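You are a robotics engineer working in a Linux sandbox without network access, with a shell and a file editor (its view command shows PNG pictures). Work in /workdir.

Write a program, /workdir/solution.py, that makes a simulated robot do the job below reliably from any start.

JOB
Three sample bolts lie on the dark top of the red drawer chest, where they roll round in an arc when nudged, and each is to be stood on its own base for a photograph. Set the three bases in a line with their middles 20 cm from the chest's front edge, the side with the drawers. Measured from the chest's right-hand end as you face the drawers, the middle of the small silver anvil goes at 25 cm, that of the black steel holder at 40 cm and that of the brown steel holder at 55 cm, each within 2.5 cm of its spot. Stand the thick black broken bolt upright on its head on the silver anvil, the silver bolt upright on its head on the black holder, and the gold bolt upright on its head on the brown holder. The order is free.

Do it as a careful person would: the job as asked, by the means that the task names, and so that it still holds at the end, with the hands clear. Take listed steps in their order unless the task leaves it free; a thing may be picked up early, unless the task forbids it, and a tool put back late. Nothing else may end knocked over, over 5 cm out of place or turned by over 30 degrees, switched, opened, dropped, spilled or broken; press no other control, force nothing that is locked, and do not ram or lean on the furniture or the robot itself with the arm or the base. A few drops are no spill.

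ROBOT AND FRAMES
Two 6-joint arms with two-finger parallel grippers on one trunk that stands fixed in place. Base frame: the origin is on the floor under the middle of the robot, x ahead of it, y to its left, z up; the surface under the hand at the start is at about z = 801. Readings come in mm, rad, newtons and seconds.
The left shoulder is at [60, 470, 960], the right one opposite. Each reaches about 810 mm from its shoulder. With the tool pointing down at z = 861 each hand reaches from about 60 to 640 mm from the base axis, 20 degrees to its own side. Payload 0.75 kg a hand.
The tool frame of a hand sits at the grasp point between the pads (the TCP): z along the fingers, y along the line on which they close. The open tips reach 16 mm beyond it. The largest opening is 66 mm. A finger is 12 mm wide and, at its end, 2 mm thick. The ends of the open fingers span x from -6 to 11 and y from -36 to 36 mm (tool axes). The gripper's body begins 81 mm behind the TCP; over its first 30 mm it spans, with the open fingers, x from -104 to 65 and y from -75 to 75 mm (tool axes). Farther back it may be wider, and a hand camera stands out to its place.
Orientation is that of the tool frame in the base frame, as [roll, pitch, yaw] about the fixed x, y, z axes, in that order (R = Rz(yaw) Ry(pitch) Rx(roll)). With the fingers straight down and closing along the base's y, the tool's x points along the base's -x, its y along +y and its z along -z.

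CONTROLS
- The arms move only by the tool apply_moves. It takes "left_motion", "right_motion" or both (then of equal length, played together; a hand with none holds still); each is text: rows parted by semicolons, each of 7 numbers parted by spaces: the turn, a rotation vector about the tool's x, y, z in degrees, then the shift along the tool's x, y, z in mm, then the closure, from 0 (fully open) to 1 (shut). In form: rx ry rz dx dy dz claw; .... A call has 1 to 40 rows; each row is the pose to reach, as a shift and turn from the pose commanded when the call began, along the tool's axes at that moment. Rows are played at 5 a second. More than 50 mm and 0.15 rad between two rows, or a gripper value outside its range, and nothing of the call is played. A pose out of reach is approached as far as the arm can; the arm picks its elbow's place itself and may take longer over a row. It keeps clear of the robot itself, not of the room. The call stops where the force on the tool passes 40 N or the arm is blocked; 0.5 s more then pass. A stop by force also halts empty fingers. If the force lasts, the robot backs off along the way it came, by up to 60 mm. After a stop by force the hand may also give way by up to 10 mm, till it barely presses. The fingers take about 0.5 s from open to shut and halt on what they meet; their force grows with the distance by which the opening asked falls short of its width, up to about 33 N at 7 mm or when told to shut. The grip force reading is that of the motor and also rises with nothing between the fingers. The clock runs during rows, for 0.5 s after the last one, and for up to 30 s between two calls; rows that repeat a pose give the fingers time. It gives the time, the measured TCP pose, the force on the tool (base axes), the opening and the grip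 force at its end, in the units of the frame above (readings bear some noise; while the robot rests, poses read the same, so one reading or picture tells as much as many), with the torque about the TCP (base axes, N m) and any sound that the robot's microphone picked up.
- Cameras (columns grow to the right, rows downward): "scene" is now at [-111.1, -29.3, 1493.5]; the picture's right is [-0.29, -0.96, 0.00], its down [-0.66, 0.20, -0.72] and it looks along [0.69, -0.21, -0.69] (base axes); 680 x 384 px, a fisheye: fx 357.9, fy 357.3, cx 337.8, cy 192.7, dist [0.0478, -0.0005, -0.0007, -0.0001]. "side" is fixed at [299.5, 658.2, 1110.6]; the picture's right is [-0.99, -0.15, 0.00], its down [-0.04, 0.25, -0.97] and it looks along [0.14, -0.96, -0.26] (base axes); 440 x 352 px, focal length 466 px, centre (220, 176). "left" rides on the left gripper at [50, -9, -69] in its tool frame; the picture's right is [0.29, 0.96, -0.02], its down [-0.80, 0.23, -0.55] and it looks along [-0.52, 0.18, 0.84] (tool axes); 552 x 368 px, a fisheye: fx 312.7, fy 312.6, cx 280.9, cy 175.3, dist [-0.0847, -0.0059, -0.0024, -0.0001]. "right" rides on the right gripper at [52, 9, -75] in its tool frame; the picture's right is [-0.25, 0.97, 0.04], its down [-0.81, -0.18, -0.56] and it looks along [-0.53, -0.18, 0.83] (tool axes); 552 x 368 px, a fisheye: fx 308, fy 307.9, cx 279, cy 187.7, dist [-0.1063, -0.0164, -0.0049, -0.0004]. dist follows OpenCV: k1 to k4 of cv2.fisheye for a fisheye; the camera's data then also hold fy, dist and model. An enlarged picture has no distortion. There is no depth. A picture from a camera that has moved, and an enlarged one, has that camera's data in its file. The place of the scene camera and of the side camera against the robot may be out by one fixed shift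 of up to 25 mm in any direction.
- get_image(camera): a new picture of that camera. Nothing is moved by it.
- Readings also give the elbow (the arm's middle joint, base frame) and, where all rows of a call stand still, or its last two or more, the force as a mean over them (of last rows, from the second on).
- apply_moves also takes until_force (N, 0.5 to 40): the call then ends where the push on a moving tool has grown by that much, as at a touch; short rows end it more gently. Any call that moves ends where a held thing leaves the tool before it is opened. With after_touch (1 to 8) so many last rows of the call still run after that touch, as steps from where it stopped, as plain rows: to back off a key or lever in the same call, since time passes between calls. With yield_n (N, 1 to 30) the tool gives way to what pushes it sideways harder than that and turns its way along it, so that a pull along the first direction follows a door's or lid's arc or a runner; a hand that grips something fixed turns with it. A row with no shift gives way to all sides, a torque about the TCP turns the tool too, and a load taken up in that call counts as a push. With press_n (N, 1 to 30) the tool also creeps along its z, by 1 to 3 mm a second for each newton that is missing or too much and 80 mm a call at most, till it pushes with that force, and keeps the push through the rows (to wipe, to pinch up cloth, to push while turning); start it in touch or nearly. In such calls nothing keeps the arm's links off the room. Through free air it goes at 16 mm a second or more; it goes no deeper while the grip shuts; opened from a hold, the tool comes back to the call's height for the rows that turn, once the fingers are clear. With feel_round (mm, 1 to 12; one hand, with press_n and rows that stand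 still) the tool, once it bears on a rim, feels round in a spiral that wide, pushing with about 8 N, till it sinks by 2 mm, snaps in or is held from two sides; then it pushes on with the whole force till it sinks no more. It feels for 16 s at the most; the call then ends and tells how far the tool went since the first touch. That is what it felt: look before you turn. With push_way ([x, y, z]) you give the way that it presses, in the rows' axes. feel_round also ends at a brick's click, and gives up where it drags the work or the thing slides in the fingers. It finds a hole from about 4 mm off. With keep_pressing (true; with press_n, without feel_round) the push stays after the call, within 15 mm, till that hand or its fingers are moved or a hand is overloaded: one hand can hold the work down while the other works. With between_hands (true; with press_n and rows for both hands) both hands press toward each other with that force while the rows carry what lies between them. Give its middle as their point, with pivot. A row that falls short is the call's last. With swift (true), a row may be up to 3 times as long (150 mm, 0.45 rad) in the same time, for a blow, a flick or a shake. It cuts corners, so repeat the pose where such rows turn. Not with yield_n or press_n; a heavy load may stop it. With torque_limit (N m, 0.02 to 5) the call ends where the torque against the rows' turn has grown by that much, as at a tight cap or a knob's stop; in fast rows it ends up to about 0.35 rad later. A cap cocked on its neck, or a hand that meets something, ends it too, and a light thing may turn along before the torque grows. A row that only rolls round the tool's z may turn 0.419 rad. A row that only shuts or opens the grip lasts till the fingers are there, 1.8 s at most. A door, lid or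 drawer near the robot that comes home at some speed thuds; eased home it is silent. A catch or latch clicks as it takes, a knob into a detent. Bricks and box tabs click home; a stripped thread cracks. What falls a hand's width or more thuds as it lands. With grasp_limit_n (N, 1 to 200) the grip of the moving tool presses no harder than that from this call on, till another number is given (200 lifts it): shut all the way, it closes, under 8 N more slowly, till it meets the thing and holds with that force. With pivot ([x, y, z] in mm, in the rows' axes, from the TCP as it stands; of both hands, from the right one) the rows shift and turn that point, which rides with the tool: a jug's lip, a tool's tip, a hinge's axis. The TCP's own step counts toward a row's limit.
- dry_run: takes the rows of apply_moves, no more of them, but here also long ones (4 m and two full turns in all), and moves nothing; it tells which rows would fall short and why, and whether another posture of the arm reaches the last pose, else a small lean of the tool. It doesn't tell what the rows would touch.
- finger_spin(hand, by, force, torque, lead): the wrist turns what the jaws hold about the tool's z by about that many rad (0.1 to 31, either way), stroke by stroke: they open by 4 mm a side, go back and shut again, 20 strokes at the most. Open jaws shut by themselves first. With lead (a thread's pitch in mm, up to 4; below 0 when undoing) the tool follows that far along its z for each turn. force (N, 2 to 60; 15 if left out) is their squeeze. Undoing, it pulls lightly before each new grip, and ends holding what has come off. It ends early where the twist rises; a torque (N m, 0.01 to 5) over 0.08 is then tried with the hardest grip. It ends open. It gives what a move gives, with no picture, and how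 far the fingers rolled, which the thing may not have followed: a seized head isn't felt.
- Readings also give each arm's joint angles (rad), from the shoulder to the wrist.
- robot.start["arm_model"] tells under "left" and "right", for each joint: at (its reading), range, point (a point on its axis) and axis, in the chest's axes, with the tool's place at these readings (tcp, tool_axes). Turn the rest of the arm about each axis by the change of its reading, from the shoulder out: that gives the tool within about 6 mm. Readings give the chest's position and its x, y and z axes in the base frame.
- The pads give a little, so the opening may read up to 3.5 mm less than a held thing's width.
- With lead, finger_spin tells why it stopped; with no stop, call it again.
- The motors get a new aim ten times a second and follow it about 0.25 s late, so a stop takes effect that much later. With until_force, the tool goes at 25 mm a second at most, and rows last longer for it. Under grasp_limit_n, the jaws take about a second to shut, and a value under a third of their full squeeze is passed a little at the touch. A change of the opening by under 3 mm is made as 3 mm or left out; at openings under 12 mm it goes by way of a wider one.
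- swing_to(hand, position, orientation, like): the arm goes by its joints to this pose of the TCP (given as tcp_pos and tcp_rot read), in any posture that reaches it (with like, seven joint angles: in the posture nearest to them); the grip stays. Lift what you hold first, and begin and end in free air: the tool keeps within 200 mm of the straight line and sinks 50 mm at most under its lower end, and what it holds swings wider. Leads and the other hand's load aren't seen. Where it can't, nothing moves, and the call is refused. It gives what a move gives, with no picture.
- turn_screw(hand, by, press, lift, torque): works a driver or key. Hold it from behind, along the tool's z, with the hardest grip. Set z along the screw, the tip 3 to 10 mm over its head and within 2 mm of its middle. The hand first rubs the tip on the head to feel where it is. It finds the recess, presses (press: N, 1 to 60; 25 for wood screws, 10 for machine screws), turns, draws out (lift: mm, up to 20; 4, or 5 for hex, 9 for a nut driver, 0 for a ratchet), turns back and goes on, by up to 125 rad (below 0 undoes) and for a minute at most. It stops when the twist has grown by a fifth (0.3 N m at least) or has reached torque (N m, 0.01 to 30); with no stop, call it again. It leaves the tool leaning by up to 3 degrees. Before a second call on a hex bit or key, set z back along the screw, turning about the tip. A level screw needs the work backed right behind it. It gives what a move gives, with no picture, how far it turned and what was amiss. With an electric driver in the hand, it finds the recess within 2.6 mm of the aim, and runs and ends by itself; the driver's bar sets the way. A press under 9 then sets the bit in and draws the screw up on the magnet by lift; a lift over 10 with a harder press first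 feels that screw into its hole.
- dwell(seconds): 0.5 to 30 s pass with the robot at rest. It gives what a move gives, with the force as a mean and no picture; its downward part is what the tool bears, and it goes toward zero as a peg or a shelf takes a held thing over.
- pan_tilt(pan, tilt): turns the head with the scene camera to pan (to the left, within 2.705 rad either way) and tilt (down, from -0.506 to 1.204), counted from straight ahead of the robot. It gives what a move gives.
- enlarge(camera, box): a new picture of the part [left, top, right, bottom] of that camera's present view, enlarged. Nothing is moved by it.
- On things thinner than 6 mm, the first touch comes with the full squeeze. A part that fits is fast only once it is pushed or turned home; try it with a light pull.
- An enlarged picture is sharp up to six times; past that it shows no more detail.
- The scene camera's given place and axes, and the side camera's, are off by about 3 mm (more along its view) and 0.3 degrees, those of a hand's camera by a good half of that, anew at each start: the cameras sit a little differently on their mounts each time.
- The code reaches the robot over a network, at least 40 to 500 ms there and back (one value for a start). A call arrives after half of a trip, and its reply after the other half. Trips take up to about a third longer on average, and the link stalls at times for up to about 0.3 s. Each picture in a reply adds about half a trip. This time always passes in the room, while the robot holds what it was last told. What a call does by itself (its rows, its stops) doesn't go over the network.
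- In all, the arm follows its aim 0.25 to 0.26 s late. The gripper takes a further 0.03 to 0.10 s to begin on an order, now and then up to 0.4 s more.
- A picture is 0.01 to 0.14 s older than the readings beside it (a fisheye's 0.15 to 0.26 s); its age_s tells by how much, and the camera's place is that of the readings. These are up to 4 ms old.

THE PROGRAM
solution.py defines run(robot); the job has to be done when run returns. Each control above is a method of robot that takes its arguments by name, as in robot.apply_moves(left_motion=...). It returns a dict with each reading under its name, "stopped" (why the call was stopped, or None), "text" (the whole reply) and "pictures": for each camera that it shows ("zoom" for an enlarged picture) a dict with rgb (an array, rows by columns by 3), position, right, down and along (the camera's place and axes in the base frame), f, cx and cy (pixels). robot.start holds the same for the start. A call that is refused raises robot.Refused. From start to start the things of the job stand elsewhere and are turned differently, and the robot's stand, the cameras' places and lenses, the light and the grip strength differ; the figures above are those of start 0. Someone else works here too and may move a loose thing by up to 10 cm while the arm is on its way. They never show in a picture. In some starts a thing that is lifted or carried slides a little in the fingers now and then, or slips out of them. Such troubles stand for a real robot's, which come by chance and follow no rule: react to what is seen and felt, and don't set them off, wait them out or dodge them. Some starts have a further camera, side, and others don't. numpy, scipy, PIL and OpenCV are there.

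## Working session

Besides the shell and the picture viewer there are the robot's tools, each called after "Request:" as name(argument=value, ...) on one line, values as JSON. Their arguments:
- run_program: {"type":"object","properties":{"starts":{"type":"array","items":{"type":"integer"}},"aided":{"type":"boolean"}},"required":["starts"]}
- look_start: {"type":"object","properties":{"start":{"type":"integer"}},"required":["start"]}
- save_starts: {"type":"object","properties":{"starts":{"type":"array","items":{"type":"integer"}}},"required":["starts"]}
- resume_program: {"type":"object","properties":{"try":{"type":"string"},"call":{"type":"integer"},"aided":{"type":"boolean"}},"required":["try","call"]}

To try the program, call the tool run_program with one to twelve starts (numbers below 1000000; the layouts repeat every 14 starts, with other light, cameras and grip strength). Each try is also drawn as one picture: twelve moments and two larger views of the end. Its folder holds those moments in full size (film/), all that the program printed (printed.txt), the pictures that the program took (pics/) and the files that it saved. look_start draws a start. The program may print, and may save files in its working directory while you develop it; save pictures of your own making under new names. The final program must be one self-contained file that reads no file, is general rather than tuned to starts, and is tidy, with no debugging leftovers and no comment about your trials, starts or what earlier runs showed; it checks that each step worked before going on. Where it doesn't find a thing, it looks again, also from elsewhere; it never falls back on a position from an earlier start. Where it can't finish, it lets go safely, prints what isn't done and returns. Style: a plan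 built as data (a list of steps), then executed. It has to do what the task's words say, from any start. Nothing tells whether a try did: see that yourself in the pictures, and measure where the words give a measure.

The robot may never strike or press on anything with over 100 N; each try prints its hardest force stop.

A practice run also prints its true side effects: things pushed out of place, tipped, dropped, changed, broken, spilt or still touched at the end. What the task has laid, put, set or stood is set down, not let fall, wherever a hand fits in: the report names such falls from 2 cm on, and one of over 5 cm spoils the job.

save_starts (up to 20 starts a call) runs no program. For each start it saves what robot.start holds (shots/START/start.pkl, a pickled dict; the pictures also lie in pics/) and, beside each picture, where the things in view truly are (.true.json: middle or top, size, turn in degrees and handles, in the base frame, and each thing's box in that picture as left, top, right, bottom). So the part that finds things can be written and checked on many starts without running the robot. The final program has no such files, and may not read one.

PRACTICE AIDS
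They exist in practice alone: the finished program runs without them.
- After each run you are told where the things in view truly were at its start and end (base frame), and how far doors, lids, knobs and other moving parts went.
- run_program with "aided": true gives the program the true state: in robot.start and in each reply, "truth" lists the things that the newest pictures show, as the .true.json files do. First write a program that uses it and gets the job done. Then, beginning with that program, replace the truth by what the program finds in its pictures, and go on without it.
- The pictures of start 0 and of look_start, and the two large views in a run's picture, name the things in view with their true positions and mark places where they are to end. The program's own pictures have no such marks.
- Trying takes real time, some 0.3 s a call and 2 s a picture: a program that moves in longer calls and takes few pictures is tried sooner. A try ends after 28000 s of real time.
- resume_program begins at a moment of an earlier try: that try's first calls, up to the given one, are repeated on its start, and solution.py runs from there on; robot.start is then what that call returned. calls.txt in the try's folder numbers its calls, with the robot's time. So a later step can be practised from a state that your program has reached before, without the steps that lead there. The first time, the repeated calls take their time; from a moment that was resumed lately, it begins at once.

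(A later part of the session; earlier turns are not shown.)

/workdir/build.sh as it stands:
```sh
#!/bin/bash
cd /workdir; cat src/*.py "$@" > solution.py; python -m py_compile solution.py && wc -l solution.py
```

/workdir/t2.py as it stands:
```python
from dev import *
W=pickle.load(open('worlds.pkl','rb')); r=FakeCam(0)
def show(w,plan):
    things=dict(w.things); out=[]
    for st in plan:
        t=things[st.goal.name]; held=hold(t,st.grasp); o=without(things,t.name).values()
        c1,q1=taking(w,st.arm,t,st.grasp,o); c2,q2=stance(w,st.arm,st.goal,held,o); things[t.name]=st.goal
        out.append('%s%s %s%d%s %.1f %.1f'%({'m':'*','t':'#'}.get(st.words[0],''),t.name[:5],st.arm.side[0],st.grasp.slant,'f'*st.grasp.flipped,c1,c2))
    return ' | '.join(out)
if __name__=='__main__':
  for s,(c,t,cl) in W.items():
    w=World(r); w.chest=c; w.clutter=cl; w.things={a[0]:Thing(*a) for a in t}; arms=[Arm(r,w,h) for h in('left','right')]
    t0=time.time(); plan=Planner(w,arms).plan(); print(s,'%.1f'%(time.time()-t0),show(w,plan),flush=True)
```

```bash
cd /workdir && cat src/e_arm.py src/f_plan.py
```

```text
# ---------------------------------------------------------------- an arm and its hand

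UPPER_ARM, FOREARM, HAND, CRANK = 305.9, 300.0, 200.0, np.arctan2(60, 300)
JOINTS_FROM = np.array([-3.0, -1.76, 0.5, -3.0, -1.78, -3.0])
JOINTS_TO = np.array([3.0, 1.17, 3.05, 3.0, 2.15, 3.0])
SLACK = np.array([4, 20, 10, 5, 8, 4]) / 1000   # rad that a joint's friction swallows, at least
LIKELY_ERRORS = np.array([1, 1, 1.5, 3, 3, 3, 12, 12, 12])  # of the joints (degrees), of the shoulder
ARM_KILOS, HAND_KILOS = 0.81, 0.38              # as if they hung at the wrist and at the fingertips
MOST_MOMENT = 880.0                             # kg mm that the shoulder lifts with ease
OPEN, EMPTY = 66.0, 8.0                         # the widest opening; shut on nothing below this
PADS = np.array([3.0, 0.0, 7.0])                # where a gripped thing's axis runs, in the tool
FINGER = ((16, -5, 11, 3), (-45, -26, 26, 27), (-70, -28, 28, 30))  # z, x from, x to, thickness
BODY = np.vstack([box_points(low, high, 18) for low, high in (
    ((-30, -75, -105), (22, 75, -70)), ((-104, -25, -150), (-40, 25, -100)),
    ((38, -28, -90), (66, 28, -60)), ((-38, -38, -240), (38, 38, -110)))])


def finger_corners(width):
    """The corners of both fingers' cross-sections, in the tool frame."""
    return np.array([[[(x, side * (width / 2 + y), z) for x in xs for y in (0, thickness)]
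                      for z, *xs, thickness in FINGER] for side in (-1, 1)])


def hand_points(width):
    corners = finger_corners(width)
    return np.vstack([BODY, np.linspace(corners[:, 0], corners[:, 1], 7).reshape(-1, 3)])


def backed(tool, distance):
    return shifted(tool, -distance * tool[:3, 2])


# At these joint readings a known thing was seen so in the tool frame, so far from where expected.
Sighting = namedtuple("Sighting", "joints thing seen surprise")


class Arm:
    """One arm.  Its poses are in the world model: the readings, corrected by what it sees.

    The joints' offsets are fitted to all sightings; shift and twist take up what they
    leave of the latest one.
    """

    def __init__(self, robot, world, side):
        self.robot, self.world, self.side = robot, world, side
        self.sign = sign = 1 if side == "right" else -1
        self.signs = np.array([sign, 1, 1, sign, 1, sign])
        self.shoulder = np.array([60.0, -470.0 * sign, 960.0])
        self.sightings, self.offsets, self.shift, self.twist = [], np.zeros(6), np.zeros(3), pose()
        self.opening, self.load = OPEN, None
        self.read(robot.start)
        self.ordered, self.rising, self.leads = self.joints, np.zeros(6, int), np.zeros((2, 6))
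        self.rest = self.solve(pose([300, -490 * sign, 1020], turn("y", 180)), np.zeros(6))

    # Kinematics

    def as_read(self, q):
        plane, upper, fore = spin(UP * q[0]), q[1] + CRANK, q[1] + q[2]
        wrist = self.shoulder + plane @ [UPPER_ARM * np.sin(upper) + FOREARM * np.sin(fore), 0,
                                         UPPER_ARM * np.cos(upper) + FOREARM * np.cos(fore)]
        axes = plane @ spin([0, fore, 0]) @ spin(UP * q[3]) @ spin([0, q[4], 0]) @ spin(UP * q[5])
        return pose(wrist + HAND * axes[:, 2], axes)

    def tool_at(self, joints):
        return shifted(self.as_read(joints + self.offsets) @ self.twist, self.shift)

    tool = property(lambda self: self.tool_at(self.joints))
    held = property(lambda self: self.load.at(self.tool @ self.load.place))

    def solutions(self, tool):
        """The joint angles that give a pose, with the wrist bent either way."""
        tool = shifted(tool, -self.shift) @ self.twist.T
        x, y, z = backed(tool, HAND)[:3, 3] - self.shoulder
        span = np.sqrt(x * x + y * y + z * z)
        if span > 600 or np.hypot(x, y) < 110:
            return []
        upper, fore = np.arctan2(np.hypot(x, y), z) + [-1, 1] * np.arccos(
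            [(span ** 2 + a * a - b * b) / (2 * a * span)
             for a, b in ((UPPER_ARM, FOREARM), (FOREARM, UPPER_ARM))])
        arm = np.arctan2(y, x), upper - CRANK, fore - upper + CRANK
        m = (spin(UP * arm[0]) @ spin([0, fore, 0])).T @ tool[:3, :3]
        both = [np.array([*arm, np.arctan2(s * m[1, 2], s * m[0, 2]),
                          s * np.arctan2(np.hypot(*m[2, :2]), m[2, 2]),
                          np.arctan2(s * m[2, 1], -s * m[2, 0])]) - self.offsets for s in (1, -1)]
        return [q for q in both if (q > JOINTS_FROM).all() and (q < JOINTS_TO).all()]

    def solve(self, tool, near):
        return min(self.solutions(tool), key=lambda q: np.abs(q - near).sum(), default=None)

    def line(self, joints, goal, pace):
        """The joint angles along a straight way, or None where the arm cannot follow it."""
        start, path = self.tool_at(joints), [joints]
        shift, twist = goal[:3, 3] - start[:3, 3], spin_vector(goal[:3, :3] @ start[:3, :3].T)
        count = 1 + int(max(np.linalg.norm(shift), 250 * np.linalg.norm(twist)) / pace)
        for part in np.arange(1, count + 1) / count:
            q = self.solve(pose(start[:3, 3] + part * shift, spin(part * twist) @ start[:3, :3]),
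                           path[-1])
            if q is None or abs(q[4]) < 0.1 or np.abs(q - path[-1]).max() > 0.02 * pace:
                return None
            path.append(q)
        return path

    def leg(self, start, end):
        """Postures from one to another, with the fingertips kept on the straight line."""
        count = 2 + int(np.abs(end - start).max() / 0.7)
        postures = np.linspace(start, end, count)
        tips = np.linspace(self.as_read(start)[:3, 3], self.as_read(end)[:3, 3], count)
        for (q, tip), _ in itertools.product(zip(postures[1:-1], tips[1:-1]), range(4)):
            now = self.as_read(q)[:3, 3]
            slopes = [(self.as_read(q + nudge)[:3, 3] - now) / 0.001 for nudge in np.eye(3, 6) * 0.001]
            q[:3] += np.clip(np.linalg.pinv(slopes).T @ (tip - now), -0.2, 0.2)
        return list(np.clip(postures[1:], JOINTS_FROM, JOINTS_TO))

    def haul(self, joints, thing):
        """How much nearer than in this posture a thing must be for the shoulder to lift it."""
        tool, kilos = self.as_read(joints), HAND_KILOS + KILOS[thing.name] * thing.size ** 3
        tip, wrist = [(self.shoulder - p[:3, 3]) * [1, 1, 0] for p in (tool, backed(tool, HAND))]
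        moment = ARM_KILOS * np.linalg.norm(wrist) + kilos * tip @ unit(wrist)
        return unit(wrist) * max(0, moment - MOST_MOMENT) / (ARM_KILOS + kilos)

    def room(self, joints, things):
        """How far the hand and its load are from the top, the board and the things."""
        tool = self.tool_at(joints)
        points = apply(tool, hand_points(self.width))
        if self.load:
            points = np.vstack([points, apply(tool, self.load.skin())])
        return min(self.world.distance(points, things).min(), 1.6 * (points[:, 2].min() - TOP))

    def route(self, end):
        """Postures to swing through to reach the given one, no higher than is needed."""
        things, ends = list(self.world.things.values()), (self.joints, end)
        tools, rooms = [self.tool_at(q) for q in ends], [self.room(q, things) for q in ends]
        routes = []
        for rise, inward in itertools.product((0, 20, 50, 90, 140, 200), (0, 0.6)):
            height = min(tool[2, 3] for tool in tools) + rise
            vias = [self.solve(shifted(tool, [-inward * rise * (tool[0, 3] > 420), 0,
                                              max(0, height - tool[2, 3])]), q)
                    for tool, q in zip(tools, ends)]
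            if any(via is None for via in vias):
                continue
            stops, spare = [self.joints], np.inf
            for via in (*vias, end):
                stops += self.leg(stops[-1], via)
            for a, b in zip(stops, stops[1:]):
                for q in np.linspace(a, b, 2 + int(np.abs(b - a).max() / 0.06)):
                    tip = self.tool_at(q)[:3, 3]
                    wanted = min(30, *[room - 3 + 0.15 * np.linalg.norm(tip - tool[:3, 3])
                                       for room, tool in zip(rooms, tools)])
                    spare = min(spare, self.room(q, things) / max(wanted, 2))
            routes.append((spare, stops[1:]))
            if spare >= 1:
                break
        spare, stops = max(routes, key=lambda route: route[0], default=(0, None))
        if spare < 0.5:
            raise Setback(f"the {self.side} hand has no free way")
        return stops

    # Moving

    def read(self, reply):
        self.reading = pose(reply[f"{self.side}_tcp_pos"],
                            Rotation.from_euler("xyz", reply[f"{self.side}_tcp_rot"]).as_matrix())
        self.joints = np.delete(reply[f"{self.side}_joint angles"], 2) * self.signs
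        self.width = reply[f"{self.side}_width"]

    def led(self, start, end):
        """What to order so that the joints, which trail by their friction, arrive at end."""
        self.rising = np.where(np.abs(end - start) > 0.0012, end > start, self.rising)
        if self.load and np.linalg.norm(self.haul(end, self.load)) > 25:
            self.rising[1] = 1      # an overtaxed shoulder can only give way
        return end + self.leads[self.rising, range(6)]

    def send(self, ordered, control, **arguments):
        """Make a call, see that it went as ordered, and learn how far the joints trail."""
        before = self.joints
        try:
            reply = control(**arguments)
        except self.robot.Refused as refusal:
            raise Setback(f"the {self.side} arm refused a move: {refusal}") from refusal
        self.read(reply)
        if reply["stopped"] or "out of reach" in reply["text"]:
            self.ordered, self.leads = self.joints, np.zeros((2, 6))
            raise Setback(f"the {self.side} arm stopped: {reply['stopped'] or 'out of reach'}")
        self.ordered, lead = ordered, ordered - self.joints
        if np.abs(self.joints - before).max() > 0.3:
            self.leads = np.array([lead - SLACK, lead + SLACK])
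        self.leads = np.array([np.minimum(self.leads[0], lead), np.maximum(self.leads[1], lead)])
        self.leads[self.rising, range(6)] = lead

    def play(self, postures):
        """Send joint postures as rows."""
        for first in range(0, len(postures), 40):
            part, origin = postures[first:first + 40], inverse(self.as_read(self.ordered))
            rows = [[*np.degrees(spin_vector(step[:3, :3])), *step[:3, 3], 1 - self.opening / OPEN]
                    for step in (origin @ self.as_read(q) for q in part)]
            text = "; ".join(" ".join(f"{value:.4f}" for value in row) for row in rows)
            self.send(part[-1], self.robot.apply_moves, **{f"{self.side}_motion": text})

    def swing(self, joints):
        ordered = self.led(self.joints, joints)
        tool = self.as_read(ordered)
        self.send(ordered, self.robot.swing_to, hand=self.side, position=tool[:3, 3].tolist(),
                  orientation=Rotation.from_matrix(tool[:3, :3]).as_euler("xyz").tolist(),
                  like=np.insert(ordered * self.signs, 2, 0).tolist())

    def travel(self, joints):
        if joints is None:
            raise Setback(f"the {self.side} hand does not reach")
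        for stop in self.route(joints):
            if np.abs(stop - self.joints).max() > 0.03:
                self.swing(stop)

    def glide(self, goal, pace=10):
        path = self.line(self.joints, goal, pace)
        if path is None:
            raise Setback(f"the {self.side} hand cannot go straight on")
        self.play([self.led(a, b) for a, b in zip(path, path[1:] + path[-1:])])

    def miss(self, goal):
        """How far the tool is from a pose, in mm, with a degree counted as one."""
        change = inverse(self.tool) @ goal
        return max(np.linalg.norm(change[:3, 3]),
                   np.degrees(np.linalg.norm(spin_vector(change[:3, :3]))))

    def settle(self, goal, tolerance, tries=4):
        for _ in range(tries):
            if self.miss(goal) > tolerance:
                self.glide(goal)

    def grip(self, opening):
        self.opening = min(opening, OPEN)
        self.play([self.ordered] * 3)

    def still_holds(self):
        """Feel whether there is a load; one that has gone is noted as fallen."""
        if self.load:
            attempt(self.grip, 0)
            if self.width < EMPTY:
                self.world.fallen.add(self.load.name)
                self.load = None
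        return self.load is not None

    # Seeing

    def picture(self):
        self.send(self.ordered, self.robot.dwell, seconds=0.5)
        picture = self.robot.get_image(camera=self.side)["pictures"][self.side]
        return carried(picture, self.tool @ inverse(self.reading))

    def screens(self):
        return [ConvexHull(apply(self.tool, corners.reshape(-1, 3))).equations * [1, 1, 1, -1]
                for corners in finger_corners(self.width - 2)]

    def see_load(self, picture, screens=()):
        """See how the held thing sits in the fingers."""
        held, tool = self.held, self.tool
        if self.width < EMPTY:
            raise Setback(f"the {held.name} is no longer in the {self.side} hand")
        for reach, most in ((13, 16), (30, 48)):
            variants = [held.at(turned_about(apply(tool, PADS), spin(tool[:3, 1] * swivel)) @ held.place)
                        for swivel in np.radians(sorted(range(-most, most + 1, 8), key=abs))]
            fit = find_near(picture, variants, reach, freedoms((3, 3, 3), (3, 3, 3)), screens)
            if fit.score > SURE:
                self.load = fit.at(inverse(tool) @ fit.place)
                return
        raise Setback(f"the {held.name} is not seen in the {self.side} hand")

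    def sight(self, picture, thing, reach, least=SURE):
        """The sighting of a thing up to reach mm from where it is expected, or None."""
        screens = self.screens() + (self.held.solids() if self.load else [])
        tilt = min(4, reach / 8)
        ways = freedoms([reach / 3] * 3, [tilt, tilt, 5 * thing.is_bolt], axes=thing.place[:3, :3])
        fit = find_near(picture, thing.rolls(), reach, ways, screens)
        surprise = np.linalg.norm(fit.middle - thing.middle)
        if fit.score < least or surprise > 1.3 * reach:
            return None
        return Sighting(self.joints, thing, fit.at(inverse(self.tool) @ fit.place), surprise)

    def misfits(self, errors):
        """How ill joint offsets (6, in degrees) and a shift (3) agree with the sightings."""
        rows = [errors / LIKELY_ERRORS]
        for joints, thing, seen, _ in self.sightings:
            tool = shifted(self.as_read(joints + np.radians(errors[:6])), errors[6:])
            seen = seen.at(tool @ seen.place)
            rows += [(seen.middle - thing.middle) / 3, np.degrees(seen.axis - thing.axis)]
        return np.concatenate(rows)

    def calibrate(self):
        """Make the model of the arm agree with the sightings, and wholly with the latest."""
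        errors = optimize.least_squares(self.misfits, np.zeros(9), loss="soft_l1", f_scale=2).x
        self.offsets, self.shift, self.twist = np.radians(errors[:6]), errors[6:], pose()
        for joints, thing, seen, _ in self.sightings[-1:]:
            tool = self.as_read(joints + self.offsets)
            self.twist = pose(axes=turn_between(seen.axis, thing.axis @ tool[:3, :3]))
            self.shift = thing.middle - apply(tool @ self.twist, seen.middle)

    def forget(self, thing):
        self.sightings = [s for s in self.sightings if s.thing is not thing]
        self.calibrate()

    def correct(self, sighting):
        self.sightings = [s for s in self.sightings if s.thing is not sighting.thing] + [sighting]
        self.calibrate()


# ---------------------------------------------------------------- the plan

ORDER = ("black holder", "brown holder", "gold bolt", "silver bolt", "anvil", "broken bolt")
STANDOFF = 100  # from so far back a hand first looks at a thing
NEARBY = 150    # nearer than this, one thing may keep the hands from another
HARD = 25       # the cost above which a step is a last resort
NO_STEP = np.inf, None

# The fingers slant by so many degrees toward a thing's foot and lean round its axis if it lies;
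# the hand's camera is on the side of the foot, unless the grasp is flipped.
Grasp = namedtuple("Grasp", "slant lean flipped")
# An arm takes a thing by a grasp and leaves it as goal, on the base of that name or on the top.
Step = namedtuple("Step", "words arm grasp goal base")


def cheapest(options):
    return min(options, key=lambda option: option[0], default=NO_STEP)


def grasps(thing, upright):
    """Each (cost, grasp) for a thing that is to be left upright or lying."""
    if not upright:
        slants = (0, -10, 10, 20, -20, 30, -30, 40, -40) if thing.is_bolt else (10, 20, 30, 40)
    elif thing.is_bolt:
        slants = (20, 15, 25, 10, 30, 5, 40)
    else:
        slants = (70, 60, 80, 50, 45, 90, 40, 35, 30)
    leans = (0,) if upright or thing.upright else (0, 15, -15, 28, -28)
    return [(0.06 * rank ** 2 + abs(lean) / 2 + flipped, Grasp(slant, lean, flipped))
            for lean in leans for flipped in range(2 - upright) for rank, slant in enumerate(slants)]


def opening_for(thing, lean=0):
    """How wide the fingers open; less where they lean, to keep the lower one off the top."""
    return min(thing.thickness + 28 - 0.55 * abs(lean), OPEN)


def hold(thing, grasp):
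    """A thing's pose in the tool frame, with the fingers clear of its foot."""
    height = thing.size * thing.shape.drums[0][2] + 16 + thing.is_bolt + min(grasp.slant, 0) ** 2 / 65
    axes = turn("y", 90 + grasp.slant) @ turn("z", 180 * grasp.flipped)
    return inverse(pose(UP * height - axes @ (PADS + [0, 0, abs(grasp.lean) / 6]), axes))


def way_off(thing, tool):
    """The direction from which the fingers come to a thing, and in which they leave it."""
    return -tool[:3, 2] if thing.upright else unit(UP - tool[2, 1] * tool[:3, 1])


def stance(world, arm, thing, held, others, near=None, lean=0):
    """The best (cost, posture) for having the hand on a thing that sits in it as held."""
    unturned = inverse(held)
    if thing.upright:
        turns = range(0, 360, 10)
    else:
        turns = [heading(-thing.place[2, :3]) - heading(unturned[:3, 2]) + lean]
    postures = [(0.5 * q[3] ** 2 + 0.3 * q[5] ** 2 + (max(0, 1.4 - q[2]) / 0.3) ** 2
                 + (0 if near is None else 0.3 * np.abs(q - near).max()), q) for degrees in turns
                for q in arm.solutions(thing.place @ pose(axes=turn("z", degrees)) @ unturned)]
    points = hand_points(opening_for(thing, lean))
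    doubt, options = 0.06 * np.linalg.norm(points, axis=1), []
    for cost, q in sorted(postures, key=lambda option: option[0]):
        if cost > cheapest(options)[0]:
            break
        tool, haul = arm.tool_at(q), arm.haul(q, thing)
        ways = STANDOFF * way_off(thing, tool), haul, haul + 35 * UP
        lines = [arm.line(q, shifted(tool, way), 35) for way in ways]
        if None in lines:
            continue
        passed, at = np.vstack(lines), apply(tool, points)
        room = min((at[:, 2] - TOP - doubt)[points[:, 2] < -25].min(),
                   *[(world.distance(at + part * way, others) - doubt).min()
                     for way in ways if way.any() for part in (0, 0.3, 0.6, 1)],
                   *[2 * world.distance(thing.skin() + part * haul, others).min() - 10
                     for part in (0.3, 0.6, 1) if haul.any()])
        bend = min((passed - JOINTS_FROM).min(), (JOINTS_TO - passed).min(),
                   np.abs(passed[:, 4]).min() - 0.1)
        if room > 3 and bend > 0.08:
            options.append((cost + np.linalg.norm(haul) / 30 + (max(0, 30 - room) / 8) ** 2
                            + (max(0, 0.33 - bend) / 0.12) ** 2, q))
    return cheapest(options)


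def taking(world, arm, thing, grasp, others):
    return stance(world, arm, thing, hold(thing, grasp), others, lean=grasp.lean)


def is_laden(things, thing):
    return thing.upright and any(other.upright and np.linalg.norm(other.foot - thing.top) < 22
                                 for other in things.values())


def is_done(world, things, name):
    thing = things.get(name)
    if not thing or not thing.upright or (name in world.fallen and thing is world.things.get(name)):
        return False
    if name in SPOT_OF:
        return np.linalg.norm(thing.foot - world.spot(name)) < (19 if is_laden(things, thing) else 13)
    return (is_done(world, things, BASE_OF[name])
            and np.linalg.norm(thing.foot - things[BASE_OF[name]].top) < 6)


def without(things, name):
    return {other: thing for other, thing in things.items() if other != name}


def is_free(world, things, goal, margin):
    return world.distance(goal.skin(), without(things, goal.name).values()).min() > margin


def neighbours(things, thing):
    """The things near a thing, the nearest first."""
    gaps = {name: np.linalg.norm(other.middle - thing.middle)
            for name, other in without(things, thing.name).items()}
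    return [things[name] for name in sorted(gaps, key=gaps.get) if gaps[name] < NEARBY]


def free_places(world, things, thing):
    """The thing at free places on the top, off the others' spots, the nearest first."""
    attitudes = [] if thing.is_bolt else [(False, 0)]
    if thing.is_bolt or not thing.upright:
        attitudes += [(True, 0), (True, 55), (True, -55)]
    taken = world.clutter + [world.spot(name) for name in SPOT_OF if name != thing.name]
    spots = sorted((apply(world.chest, [back, left, -TOP])
                    for back in (90, 140, 190) for left in range(80, 850, 50)),
                   key=lambda spot: np.linalg.norm((spot - thing.middle)[:2]))
    places = [thing.resting(tipped, yaw + heading(world.chest[:3, 0])).moved(spot)
              for spot in spots for tipped, yaw in attitudes]
    return [place for place in places
            if is_free(world, things, place, 35) and place.distance(taken).min() > 45]


class Planner:
    """Works out steps for things as they will lie by then, given as a dict by their names."""

    def __init__(self, world, arms):
        self.world, self.arms = world, arms

    def steps_to(self, things, goals, words, base=None):
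        """For each of a thing's goals, the best (cost, step) that brings it there."""
        takings = {}
        for goal in goals:
            thing, others = things[goal.name], without(things, goal.name).values()
            options = []
            for (cost, grasp), arm in itertools.product(grasps(thing, goal.upright), self.arms):
                cost += self.world.failures[arm, thing.name, grasp] ** 2 + 3 * goal.axis[1] ** 2
                if cost > cheapest(options)[0] or is_laden(things, thing):
                    continue
                if (arm, grasp) not in takings:
                    takings[arm, grasp] = taking(self.world, arm, thing, grasp, others)
                first, posture = takings[arm, grasp]
                if cost + first < cheapest(options)[0]:
                    last, _ = stance(self.world, arm, goal, hold(thing, grasp), others, posture)
                    options.append((cost + first + last, Step(words, arm, grasp, goal, base)))
            yield cheapest(options)

    def is_hemmed_in(self, things, thing):
        """Whether its neighbours keep the hands from a thing that is still to be taken."""
        def can_take(others, limit):
            return any(cost + taking(self.world, arm, thing, grasp, others)[0] < limit
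                       for cost, grasp in grasps(thing, thing.upright) for arm in self.arms)

        near = neighbours(things, thing)
        return bool(near and not is_done(self.world, things, thing.name)
                    and not can_take(near, HARD) and can_take([], HARD - 3))

    def final_step(self, things, name):
        """The best (cost, step) that brings a thing to where the job wants it."""
        base = BASE_OF.get(name)
        if base and not is_done(self.world, things, base):
            return NO_STEP
        goal = things[name].at(pose(things[base].top if base else self.world.spot(name)))
        if not is_free(self.world, without(things, base), goal, 12) or any(
                self.is_hemmed_in({**things, name: goal}, near)
                and not self.is_hemmed_in(without(things, name), near)
                for near in neighbours(things, goal)):
            return NO_STEP
        words = f"stand the {name} on the {base}" if base else f"set the {name} on its spot"
        return next(self.steps_to(things, [goal], words, base))

    def detour(self, things, mover, name, limit):
        """The best (cost, steps) that put one thing elsewhere, so that a final step gets easier."""
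        extra = least = 15 if is_done(self.world, things, mover) else 3
        if mover != name and least + 2 < limit:
            least += self.final_step(without(things, mover), name)[0]
        options = [(limit, None)]
        if least + 2 < limit:
            steps = self.steps_to(things, free_places(self.world, things, things[mover]),
                                  f"move the {mover} to a handier place")
            for tried, (cost, step) in enumerate(steps):
                if cost + least < cheapest(options)[0]:
                    more, last = self.final_step({**things, mover: step.goal}, name)
                    options.append((cost + extra + more, [step, last]))
                if cheapest(options)[0] < least + 2 + tried / 8:
                    break
        return cheapest(options[1:])

    def clearing(self, things, thing):
        """The best (cost, step) that takes a neighbour well away from a thing."""
        for mover in neighbours(things, thing):
            places = [place for place in free_places(self.world, things, mover)
                      if np.linalg.norm(place.middle - thing.middle) > NEARBY][:20]
            option = cheapest(self.steps_to(things, places, f"take the {mover.name} out of the way"))
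            if option[0] < HARD:
                return option
        return NO_STEP

    def next_steps(self, things):
        """Steps to free a thing, else for the first task that is not hard, else for the easiest."""
        for thing in things.values():
            if self.is_hemmed_in(things, thing) and (step := self.clearing(things, thing)[1]):
                return [step]
        options = [NO_STEP]
        for name in ORDER:
            if (name in things and not is_done(self.world, things, name) and cheapest(options)[0] > HARD
                    and (name in SPOT_OF or is_done(self.world, things, BASE_OF[name]))):
                cost, step = self.final_step(things, name)
                options.append((cost, [step]))
                for mover in (name, *without(things, name)):
                    options.append(self.detour(things, mover, name, cheapest(options)[0]))
        return cheapest(options)[1]

    def plan(self):
        """The list of steps that leads from what is seen now to the finished job."""
        things, plan = dict(self.world.things), []
        while len(plan) < 16 and (steps := self.next_steps(things)):
            plan += steps
            things.update((step.goal.name, step.goal) for step in steps)
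        return plan
```

```bash
cd /workdir && cat src/g_steps.py debug_tail.py rep lg
```

```text
# ---------------------------------------------------------------- doing a step

def sight(arm, thing, *reaches):
    """Look for a thing with the hand's camera, near where it is expected and then farther."""
    picture = arm.picture()
    if arm.load:
        arm.see_load(picture)
    for reach in reaches:
        if sighting := arm.sight(picture, thing, reach):
            return sighting
    arm.forget(thing)
    raise Setback(f"the {arm.side} hand does not see the {thing.name} where it was")


def first_look(world, arm, thing):
    """Sight a thing; the scene camera tells whether a surprise is due to it or to the hand."""
    sighting = sight(arm, thing, 48, 80)
    if (sighting.surprise > 12 or not arm.sightings) and not world.still_there(thing):
        arm.travel(arm.rest)
        if not world.still_there(thing):
            raise Setback(f"the {thing.name} has been moved")
        arm.travel(sighting.joints)
    arm.correct(sighting)


def take(world, arm, thing, grasp):
    """Come up to a thing, looking again and again; grip it, draw it nearer if need be, lift it."""
    _, posture = taking(world, arm, thing, grasp, world.others(thing.name))
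    if posture is None:
        raise Setback(f"the {thing.name} cannot be taken as planned")
    tool = arm.tool_at(posture)
    way = way_off(thing, tool)
    standoff = shifted(tool, STANDOFF * way)
    arm.grip(opening_for(thing, grasp.lean))
    arm.travel(arm.solve(standoff, posture))
    first_look(world, arm, thing)
    arm.settle(standoff, 15)
    for distance, reach, tolerance in ((50, 20, 7), (22, 12, 4), (0, 10, 3)):
        goal = shifted(tool, distance * way)
        for _ in range(3):
            arm.settle(goal, 0.7 * tolerance)
            sighting = sight(arm, thing, reach)
            arm.correct(sighting)
            if arm.miss(goal) < tolerance:
                break
        else:
            raise Setback(f"the {arm.side} hand does not get to the {thing.name}")
    arm.grip(0)
    if abs(arm.width + 1.5 - thing.thickness) > 4:
        arm.grip(opening_for(thing, grasp.lean))
        raise Setback(f"the {arm.side} hand did not get a proper hold of the {thing.name}")
    nearer = shifted(arm.tool, arm.haul(arm.joints, thing))
    for _ in range(3):
        attempt(arm.settle, nearer, 12, 1)
    arm.load = sighting.seen
    del world.things[thing.name]
    arm.settle(shifted(arm.tool, 30 * UP), 6)
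    arm.see_load(arm.picture())


def placing(arm, tool, goal):
    """The tool pose, as near the given one as may be, that has the load at its goal."""
    held = tool @ arm.load.place
    axes = turn_between(held[:3, 2], goal.axis) @ held[:3, :3]
    return pose(goal.foot, axes) @ inverse(arm.load.place)


def touch_down(arm, goal, step, beyond):
    """Sink step by step over a pose until the load rests and the hand sinks no more."""
    trail = []
    while len(trail) < 3 or trail[-3][0] - arm.tool[2, 3] > 0.6 * step:
        height = arm.tool[2, 3]
        if height < goal[2, 3] - beyond:
            raise Setback(f"nothing is felt under the {arm.load.name}")
        trail.append((height, arm.ordered))
        arm.glide(shifted(goal, UP * (height - step - goal[2, 3])))
    arm.play([trail[-3][1]])


def set_on_top(arm, posture, goal):
    tool, hover = arm.tool_at(posture), arm.haul(posture, goal) + 30 * UP
    arm.travel(arm.solve(shifted(tool, hover), posture))
    arm.see_load(arm.picture())
    tool = placing(arm, tool, goal)
    arm.settle(shifted(tool, hover), 8)
    arm.glide(shifted(tool, 15 * UP), pace=5)
    touch_down(arm, tool, 3.5, 25)


def beside(arm, tool, back, aside, up, nod=0):
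    """A pose off the given one, with the fingers nodding down by so many degrees."""
    way = unit(tool[:3, 2] * [-1, -1, 0])
    return shifted(tool @ pose(axes=turn("y", nod)),
                   back * way + aside * arm.sign * np.cross(UP, way) + up * UP)


def come_beside(world, arm, posture, goal, base, side):
    """Carry a bolt up to its base from one side, where it does not hide the base."""
    tool = arm.tool_at(posture)
    for up, nod in itertools.product((-5, 10, 25), (15, 10, 5, 0)):
        far, near = (85, 55 * side, up, nod), (30, 50 * side, up, min(nod, (up + 5) / 2))
        paths = [arm.line(posture, beside(arm, tool, *place), 20) for place in (far, near)]
        if all(paths) and min(arm.room(q, world.others(base.name)) for q in sum(paths, [])) > 18:
            break
    else:
        raise Setback(f"there is no room on that side of the {base.name}")
    arm.travel(paths[0][-1])
    sighting = sight(arm, base, 30, 50)
    if sighting.surprise > 15 and not world.still_there(base):
        raise Setback(f"the {base.name} seems to have been moved")
    arm.correct(sighting)
    arm.settle(beside(arm, placing(arm, tool, goal), *near), 4)
    arm.correct(sight(arm, base, 14))
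    arm.settle(beside(arm, placing(arm, tool, goal), 27, 45 * side, 12), 3)


def set_on_base(world, arm, posture, goal, base):
    """Bring a held bolt over its base, with both in the hand's view, and lower it."""
    def look():
        picture = arm.picture()
        arm.see_load(picture, base.moved(3 * UP).solids())
        if sighting := arm.sight(picture, base, 5, least=0.3):
            arm.correct(sighting)
        return placing(arm, tool, goal)

    tool = arm.tool_at(posture)
    if not any(arm.width > EMPTY and attempt(come_beside, world, arm, posture, goal, base, side)
               for side in (1, -1)):
        raise Setback(f"the {goal.name} did not get to the {base.name}")
    aim = placing(arm, tool, goal)
    for _ in range(3):
        for height, tolerance in ((10, 3), (4, 1.5)):
            for _ in range(3):
                arm.settle(shifted(aim, height * UP), 0.8 * tolerance)
                aim = look()
                if arm.miss(shifted(aim, height * UP)) < tolerance:
                    break
        touch_down(arm, aim, 2, 10)
        aim = look()
        off = [np.linalg.norm((point - base.top)[:2]) for point in (arm.held.foot, arm.held.middle)]
        if max(off) < min(base.thickness / 4, 6):
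            return
    raise Setback(f"the {goal.name} does not stand squarely on the {base.name}")


def let_go(world, arm, thing, opening):
    """Open the fingers gently and draw them away from a thing that rests."""
    arm.load, world.things[thing.name] = None, thing
    world.fallen.discard(thing.name)
    for width in (arm.width + 5, arm.width + 12, opening):
        arm.grip(width)
    arm.glide(shifted(arm.tool, 70 * way_off(thing, arm.tool)), pace=7)


def leave(world, arm, goal, base=None):
    """Carry the load to its goal, on a base or on the top, and let go of it there."""
    _, posture = stance(world, arm, goal, arm.load.place, world.things.values(), arm.joints)
    if posture is None:
        raise Setback(f"the {goal.name} cannot be put there as it is held")
    if base:
        set_on_base(world, arm, posture, goal, base)
    else:
        set_on_top(arm, posture, goal)
    rested = placing(arm, arm.tool, goal) @ arm.load.place
    let_go(world, arm, goal.at(rested), OPEN if base else opening_for(goal))


def execute(world, step):
    print(step.words)
    base = world.things.get(step.base)
    take(world, step.arm, world.things[step.goal.name], step.grasp)
    leave(world, step.arm, step.goal.at(pose(base.top)) if base else step.goal, base)
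    step.arm.travel(step.arm.rest)


def check(world):
    """See that everything is where the plan expects it."""
    expected = dict(world.things)
    world.survey()
    for name, thing in expected.items():
        seen = world.things.get(name)
        if (not seen or np.linalg.norm([seen.foot - thing.foot, seen.top - thing.top]) > 20
                or is_done(world, expected, name) > is_done(world, world.things, name)):
            raise Setback(f"the {name} is not where the plan expects it")


# ---------------------------------------------------------------- after a setback

def rise(arm, height):
    """Lift the hand: straight up, or else along its fingers or toward its shoulder."""
    tool = arm.tool
    for way in (UP, -tool[:3, 2], unit(UP + unit(arm.shoulder - tool[:3, 3]))):
        if arm.line(arm.joints, shifted(tool, height * way), 10):
            return arm.settle(shifted(tool, height * way), 10, tries=2)
    arm.travel(arm.solve(shifted(tool, height * UP), arm.joints))


def put_down_here(world, arm):
    attempt(touch_down, arm, arm.tool, 4, arm.held.middle[2] - TOP)
    if arm.still_holds():
        let_go(world, arm, arm.held, OPEN)


def recover(world, arm, thing):
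    """Put a thing back if it is still held, and bring the hand clear."""
    places = [thing] * int(thing.foot[2] < TOP + 30) + free_places(world, world.things, thing)
    handy = (place for place in places if arm.load and is_free(world, world.things, place, 5)
             and stance(world, arm, place, arm.load.place, world.things.values())[0] < 15)
    for place in itertools.islice(handy, 3):
        if arm.still_holds():
            if arm.room(arm.joints, world.things.values()) < 15:
                attempt(rise, arm, 25)
            attempt(leave, world, arm, place)
    if arm.still_holds():
        attempt(put_down_here, world, arm)
    for _ in range(3):
        if arm.tool[2, 3] < TOP + 180:
            attempt(rise, arm, 60)
        if attempt(arm.travel, arm.rest):
            break


# ---------------------------------------------------------------- the job

def search_by_hand(world, arm, across):
    """Look for the missing things with a hand's camera from over the top's front."""
    front = apply(world.chest, [40, across, 220])
    arm.grip(OPEN)
    arm.travel(arm.solve(pose(front, turn("y", 180)), arm.rest))
    if world.things:
        nearest = min(world.things.values(), key=lambda thing: thing.distance([front])[0])
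        if sighting := arm.sight(arm.picture(), nearest, 48):
            arm.correct(sighting)
    picture = arm.picture()
    world.search(picture, lambda point: picture)


def look_around(world, arms):
    """Find all things; for one that is missing, look again from elsewhere."""
    world.survey()
    for outlook in OUTLOOKS[1:]:
        if world.missing():
            world.face(outlook)
            world.search(world.overview(), world.close_up)
    for arm, places in zip(arms, ((560, 760), (350, 150))):
        for across in places:
            if world.missing():
                attempt(search_by_hand, world, arm, across)
        attempt(arm.travel, arm.rest)


def work(world, arms):
    """Plan and execute; after a setback look and plan anew, until nothing is left to do."""
    for _ in range(14):
        look_around(world, arms)
        plan = Planner(world, arms).plan()
        if not plan:
            return
        for step in plan:
            thing = world.things[step.goal.name]
            if not attempt(execute, world, step):
                world.failures[step.arm, thing.name, step.grasp] += 1
                recover(world, step.arm, thing)
                break
            if not attempt(check, world):
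                break
    look_around(world, arms)


def run(robot):
    world = World(robot)
    arms = [Arm(robot, world, side) for side in ("left", "right")]
    for arm in arms:
        attempt(arm.swing, arm.rest)
    if any(attempt(world.measure_chest, outlook) for outlook in OUTLOOKS):
        work(world, arms)
    undone = [f"the {name} does not stand on " + (f"the {BASE_OF[name]}" if name in BASE_OF else "its spot")
              for name in SHAPES if not is_done(world, world.things, name)]
    print("Not done: " + "; ".join(undone) if undone else "Done: each bolt stands on its base.")


# ================= development wrapper
import pickle as _pk, time as _time, traceback as _tb, builtins as _bi
np.set_printoptions(precision=1,suppress=True,linewidth=250)
_LOG=[];_CASES=[];_PICS=[];_T=[0]
def _log(*a): _LOG.append('%5.1f '%_T[0]+' '.join(str(x) for x in a))
def print(*a): _log('##',*a)
def _pid(p):
    for i in range(len(_PICS)-1,-1,-1):
        if _PICS[i] is p['rgb']: break
    else: _PICS.append(p['rgb']); i=len(_PICS)-1
    return dict(p,rgb=i)
def _deg(R): return np.degrees(spin_vector(R))
def _wrap(owner,name):
    def deco(f):
        old=owner[name] if isinstance(owner,dict) else getattr(owner,name)
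        new=lambda *a,**k: f(old,*a,**k)
        owner.__setitem__(name,new) if isinstance(owner,dict) else setattr(owner,name,new)
    return deco
@_wrap(globals(),'find_near')
def _(old,picture,variants,reach,ways,screens):
    f=old(picture,variants,reach,ways,screens); t=variants[0]
    _log('  fit#%d'%len(_CASES),'held' if len(variants)>3 else 'sight',t.name,'reach',reach,'score %.2f'%f.score,'d',f.middle-t.middle,'rot',_deg(f.place[:3,:3]@t.place[:3,:3].T))
    _CASES.append(('near',_pid(picture),[tuple(v) for v in variants],reach,ways,screens,tuple(f))); return f
@_wrap(Arm,'correct')
def _(old,s,g):
    old(s,g)
    _log('     hand',s.side,'offs',np.degrees(s.offsets),'shift',s.shift,'twist',_deg(s.twist[:3,:3]),*(('foot-top',s.held.foot-g.thing.top,'tilt',np.degrees(s.held.axis[:2])) if s.load else ()))
    _CASES.append(('hand',s.side,g.joints,tuple(g.thing),tuple(g.seen),s.load and tuple(s.held)))
@_wrap(World,'still_there')
def _(old,s,t):
    r=old(s,t); _log('  still_there#%d'%(len(_CASES)-1),t.name,r,'%.2f'%_CASES[-1][2][3]); return r
@_wrap(globals(),'let_go')
def _(old,world,arm,thing,opening):
    if thing.foot[2]>TOP+30:
        world.close_ups=[]; _CASES.append(('rest',_pid(world.close_up(thing.middle)),tuple(arm.held),arm.tool,arm.width))
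    old(world,arm,thing,opening)
@_wrap(Arm,'see_load')
def _(old,s,*a):
    r=old(s,*a); l=s.load; h=(PADS-l.foot)@l.axis
    _log('     load at %.1f'%h,l.foot+h*l.axis-PADS,'slant %.1f'%(angle(l.axis,UP)-90),'side %.1f'%np.degrees(l.axis[1]),'w',s.width); return r
@_wrap(Arm,'glide')
def _(old,s,goal,*a,**k):
    p=s.tool[:3,3]; r=old(s,goal,*a,**k)
    _log('glide',s.side[0],'by',goal[:3,3]-p,'miss',s.tool[:3,3]-goal[:3,3],_deg(s.tool[:3,:3]@goal[:3,:3].T),'z %.1f'%s.tool[2,3],'lead',(1000*(s.ordered-s.joints)).round().astype(int),'F',s.robot.last[s.side+'_ft_force']); return r
@_wrap(Arm,'swing')
def _(old,s,q):
    r=old(s,q); _log('swing',s.side[0],s.tool_at(q)[:3,3],q.round(2).tolist(),'miss',s.tool[:3,3]-s.tool_at(q)[:3,3],'lead',(1000*(s.ordered-s.joints)).round().astype(int)); return r
@_wrap(Arm,'grip')
def _(old,s,w,*a,**k):
    p=s.tool[:3,3]; r=old(s,w,*a,**k); _log('grip %.1f'%w,s.width,s.robot.last[s.side+'_finger_force'],'moved',s.tool[:3,3]-p); return r
@_wrap(World,'survey')
def _(old,s,*a,**k):
    b=dict(s.things); r=old(s,*a,**k)
    _log('survey',*['%s %.2f %s%s'%(n[:5],t.score,apply(inverse(s.chest),t.foot).round().astype(int),' d%s'%(t.middle-b[n].middle) if n in b and np.linalg.norm(t.middle-b[n].middle)>1.5 else '') for n,t in sorted(s.things.items())],'missing',set(SHAPES)-set(s.things))
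    _CASES.append(('survey',[_pid(p) for p in s.close_ups],s.chest,[tuple(t) for t in b.values()],[tuple(t) for t in s.things.values()])); return r
@_wrap(World,'fit')
def _(old,s,picture,point,variants,reach,growth=0):
    _TINT[0]=None; r=old(s,picture,point,variants,reach,growth); t=r[0]
    if t.score>0.33 or len(variants)==1:
        if len(variants)>1 or not r[1]: _log('  scene#%d'%len(_CASES),t.name,'quick' if len(variants)==1 else 'up' if t.upright else 'lying','%.2f'%t.score,r[1],apply(inverse(s.chest),t.foot).round().astype(int))
        _CASES.append(('scene',_pid(picture),tuple(t),r[1],_TINT[0],len(variants)))
    return r
_TINT=[None]
@_wrap(View,'tint')
def _(old,s,t): _TINT[0]=old(s,t); return _TINT[0]
@_wrap(Arm,'picture')
def _(old,s):
    p=old(s); _CASES.append(('pic',_pid(p),s.tool,s.width)); return p
@_wrap(Arm,'send')
def _(old,s,ordered,c,**k):
    a=(s.joints,s.ordered,s.leads.copy(),s.rising); old(s,ordered,c,**k); _CASES.append(('move',s.side,*a,ordered,s.joints,s.load and s.load.name,s.robot.name,s.robot.last[s.side+'_ft_force']))
class _Robot:
    def __init__(s,r): s.r=r; s.start=s.last=r.start; s.Refused=r.Refused; s.n=0
    def __getattr__(s,name):
        def call(**k):
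            s.n+=1; s.name=name
            try: r=getattr(s.r,name)(**k)
            except s.Refused as e: s.n-=1; _log('!! refused',name,{a:np.round(v,2).tolist() if isinstance(v,list) else v for a,v in k.items()}); raise
            if 't' in r:
                s.last=r; _T[0]=r['t']
                extra=[l for l in r['text'].split('\n') if l and not l.startswith(('t:','left_','right_','chest','head','left joints allow','right joints allow','stops so far'))]
                if extra or r['stopped']: _log('!! call',s.n,name,r['stopped'],extra)
            return r
        return call
@_wrap(globals(),'run')
def _(old,robot):
    t0=_time.time(); r=_Robot(robot)
    try: old(r)
    except Exception: _log('## CRASH',' / '.join(l.strip() for l in _tb.format_exc().split('\n')[::-1] if '^^' not in l and 'lambda' not in l)[:900])
    open('log.txt','w').write('\n'.join(_LOG)+'\n')
    _pk.dump((_CASES,[cv2.imencode('.png',p)[1] for p in _PICS]),open('cases.pkl','wb'))
    _bi.print('calls',r.n,'t %.0f'%_T[0],'real %.0f'%(_time.time()-t0),'|'.join(l[9:70].replace('the ','') for l in _LOG if l[6:8]=='##' and not l[9:].startswith(('set the','stand the'))))
#!/bin/bash
# brief report of runs
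for d in /workdir/runs/$1_start${2:-*}; do r=$(basename $d); echo "== $r"; W=400 /workdir/lg $r 0 9999 "## [^s]|score 0.([0-3]|4[0-4])|reach (80|50)|still_there.*False|survey.* d\[${3:+|$3}" | python -c "
import sys,re
for l in sys.stdin:
    if 'survey' in l:
        m=[(a,b) for a,b in re.findall(r'(\w+) 0\.\d+ \[[^]]*\] d\[([^]]*)\]',l) if max(abs(float(x)) for x in b.split())>(2 if a in('broke','gold','silve') else 6)]
        if not m: continue
        l=l.split()[0]+' off '+str(m)
    print(re.sub(r' rot .*','',l.strip())[:130])
" | head -40; done
#!/bin/bash
# lg run_start from to [pattern]
awk -v a=${2:-0} -v b=${3:-9999} '($1+0>=a && $1+0<=b) || $1+0==0' /workdir/runs/$1/log.txt | grep -v 'None ..stops so far' | grep -E "${4:-.}" | tr -s ' ' | sed 's/\[ /[/g; s/ \]/]/g' | cut -c1-${W:-230}
```

```bash
cd /workdir && ./build.sh debug_tail.py && (time python t2.py 2>&1 | tail -20 | cut -c1-220) & cd /workdir && sleep 3 && (time python sim.py 2>&1 | tail -20 | cut -c1-200); wait
```

```text
1590 solution.py
0 2.7 black r60 0.1 0.0 | brown l50 0.5 0.7 | gold  l15 0.1 2.3 | silve r15 0.1 1.9 | anvil r50 1.3 1.6 | broke r20 0.0 0.4
1 6.4 black r60 0.1 0.0 | brown l50 1.9 2.4 | gold  l15 2.2 2.3 | silve r15 0.1 2.0 | anvil r70 0.0 0.0 | broke r15 0.0 0.3
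2 1.8 black r50 0.9 0.9 | brown l70 0.0 0.0 | gold  l15 0.1 2.3 | silve r15 0.1 2.0 | anvil r70 0.0 0.0 | broke r15 0.0 0.4
3 16.6 black r70 0.0 0.0 | *brown l60 1.2 0.6 | brown r60 0.0 0.3 | gold  l15 3.5 2.4 | silve r15 0.1 2.1 | anvil r70 0.0 0.0 | broke r20 0.0 0.7
4 10.6 black r60 0.5 0.0 | brown l50 10.7 3.1 | *gold  l-10 0.2 0.1 | gold  l15 0.4 2.3 | silve r15 0.1 2.0 | anvil r50 2.1 1.6 | broke r20 0.0 0.4
5 6.1 black r60 0.0 0.0 | brown l45 2.9 1.0 | gold  l15 0.6 2.3 | silve r15 0.1 1.9 | anvil r60 1.9 0.5 | broke r20 0.0 0.5
6 1.4 black r60 0.7 0.1 | brown l60 0.0 0.4 | gold  l15 0.3 2.3 | silve r15 0.1 1.9 | anvil r70 0.0 0.0 | broke r20 0.0 0.6
7 7.4 *black l50 2.8 0.3 | black r60 0.0 0.0 | brown l60 0.0 0.0 | gold  l15 0.2 2.3 | silve r15 0.3 1.9 | anvil r70 0.0 0.0 | broke r15 0.0 0.3
8 2.3 black r60 0.0 0.1 | brown l60 0.0 0.0 | gold  l15 0.1 2.2 | silve r15 0.1 1.9 | anvil r45 2.0 1.3 | broke r20 0.0 0.6
9 2.3 black r50 3.1 0.5 | brown l60 0.3 0.0 | gold  l15 0.1 2.3 | silve r15 0.6 2.0 | anvil r70 0.0 0.0 | broke r20 0.1 0.3
10 10.9 black r45 11.7 1.4 | brown l60 0.0 0.1 | gold  l15 0.1 2.3 | silve r15 0.0 2.0 | anvil r70 0.0 0.0 | broke r15 0.0 0.3
11 9.3 black r45 6.8 1.4 | brown l50 0.6 0.7 | gold  l15 0.8 2.3 | silve r15 0.1 2.0 | anvil r70 0.0 0.0 | broke r20 0.0 0.3
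12 2.6 black r60 0.5 0.0 | brown l45 1.4 1.4 | gold  l15 0.1 2.2 | silve r15 0.1 1.9 | anvil r50 1.2 1.5 | broke r20 0.0 0.3
13 6.7 black r45 2.7 1.6 | brown l50 1.2 0.8 | gold  l15 0.6 2.3 | silve r15 0.1 2.0 | anvil r70 0.0 0.0 | broke r20 0.0 0.6
17 24.5 black r70 0.0 0.0 | *brown l60 4.5 0.0 | brown r60 0.0 0.5 | *gold  l-10 0.4 0.2 | gold  l15 0.6 2.4 | silve r15 0.1 2.0 | anvil r70 0.0 0.0 | broke r20 0.0 0.7
0 3.7 sink 6 46 {'black': 30, 'brown': 30, 'gold ': 52, 'silve': 60, 'anvil': 30, 'broke': 57}
1 7.7 sink 6 44 {'black': 30, 'brown': 30, 'gold ': 52, 'silve': 60, 'anvil': 30, 'broke': 58}
2 2.5 sink 5 45 {'black': 30, 'brown': 30, 'gold ': 52, 'silve': 60, 'anvil': 30, 'broke': 60}
3 20.3 sink 5 48 {'black': 30, 'brown': 50, 'gold ': 53, 'silve': 62, 'anvil': 30, 'broke': 55}
4 12.3 sink 7 50 {'black': 30, 'brown': 30, 'gold ': 52, 'silve': 60, 'anvil': 30, 'broke': 59}
5 8.8 sink 6 48 {'black': 30, 'brown': 30, 'gold ': 51, 'silve': 58, 'anvil': 30, 'broke': 60}
6 2.7 sink 6 43 {'black': 30, 'brown': 30, 'gold ': 51, 'silve': 59, 'anvil': 30, 'broke': 57}
7 8.2 sink 5 49 {'black': 30, 'brown': 30, 'gold ': 51, 'silve': 59, 'anvil': 30, 'broke': 58}
8 3.6 sink 6 46 {'black': 30, 'brown': 30, 'gold ': 50, 'silve': 58, 'anvil': 30, 'broke': 59}
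9 3.4 sink 5 43 {'black': 30, 'brown': 30, 'gold ': 52, 'silve': 60, 'anvil': 30, 'broke': 54}
10 11.6 sink 7 45 {'black': 30, 'brown': 30, 'gold ': 52, 'silve': 61, 'anvil': 30, 'broke': 56}
11 12.0 sink 5 45 {'black': 30, 'brown': 30, 'gold ': 52, 'silve': 60, 'anvil': 30, 'broke': 54}
12 3.7 sink 5 49 {'black': 30, 'brown': 30, 'gold ': 50, 'silve': 58, 'anvil': 30, 'broke': 55}
13 7.4 sink 6 46 {'black': 30, 'brown': 30, 'gold ': 52, 'silve': 60, 'anvil': 30, 'broke': 55}
17 21.6 sink 6 52 {'black': 30, 'brown': 50, 'gold ': 53, 'silve': 61, 'anvil': 30, 'broke': 55}
real	1m57.173s
user	1m39.413s
sys	0m0.318s

real	2m10.260s
user	1m52.309s
sys	0m0.107s
```

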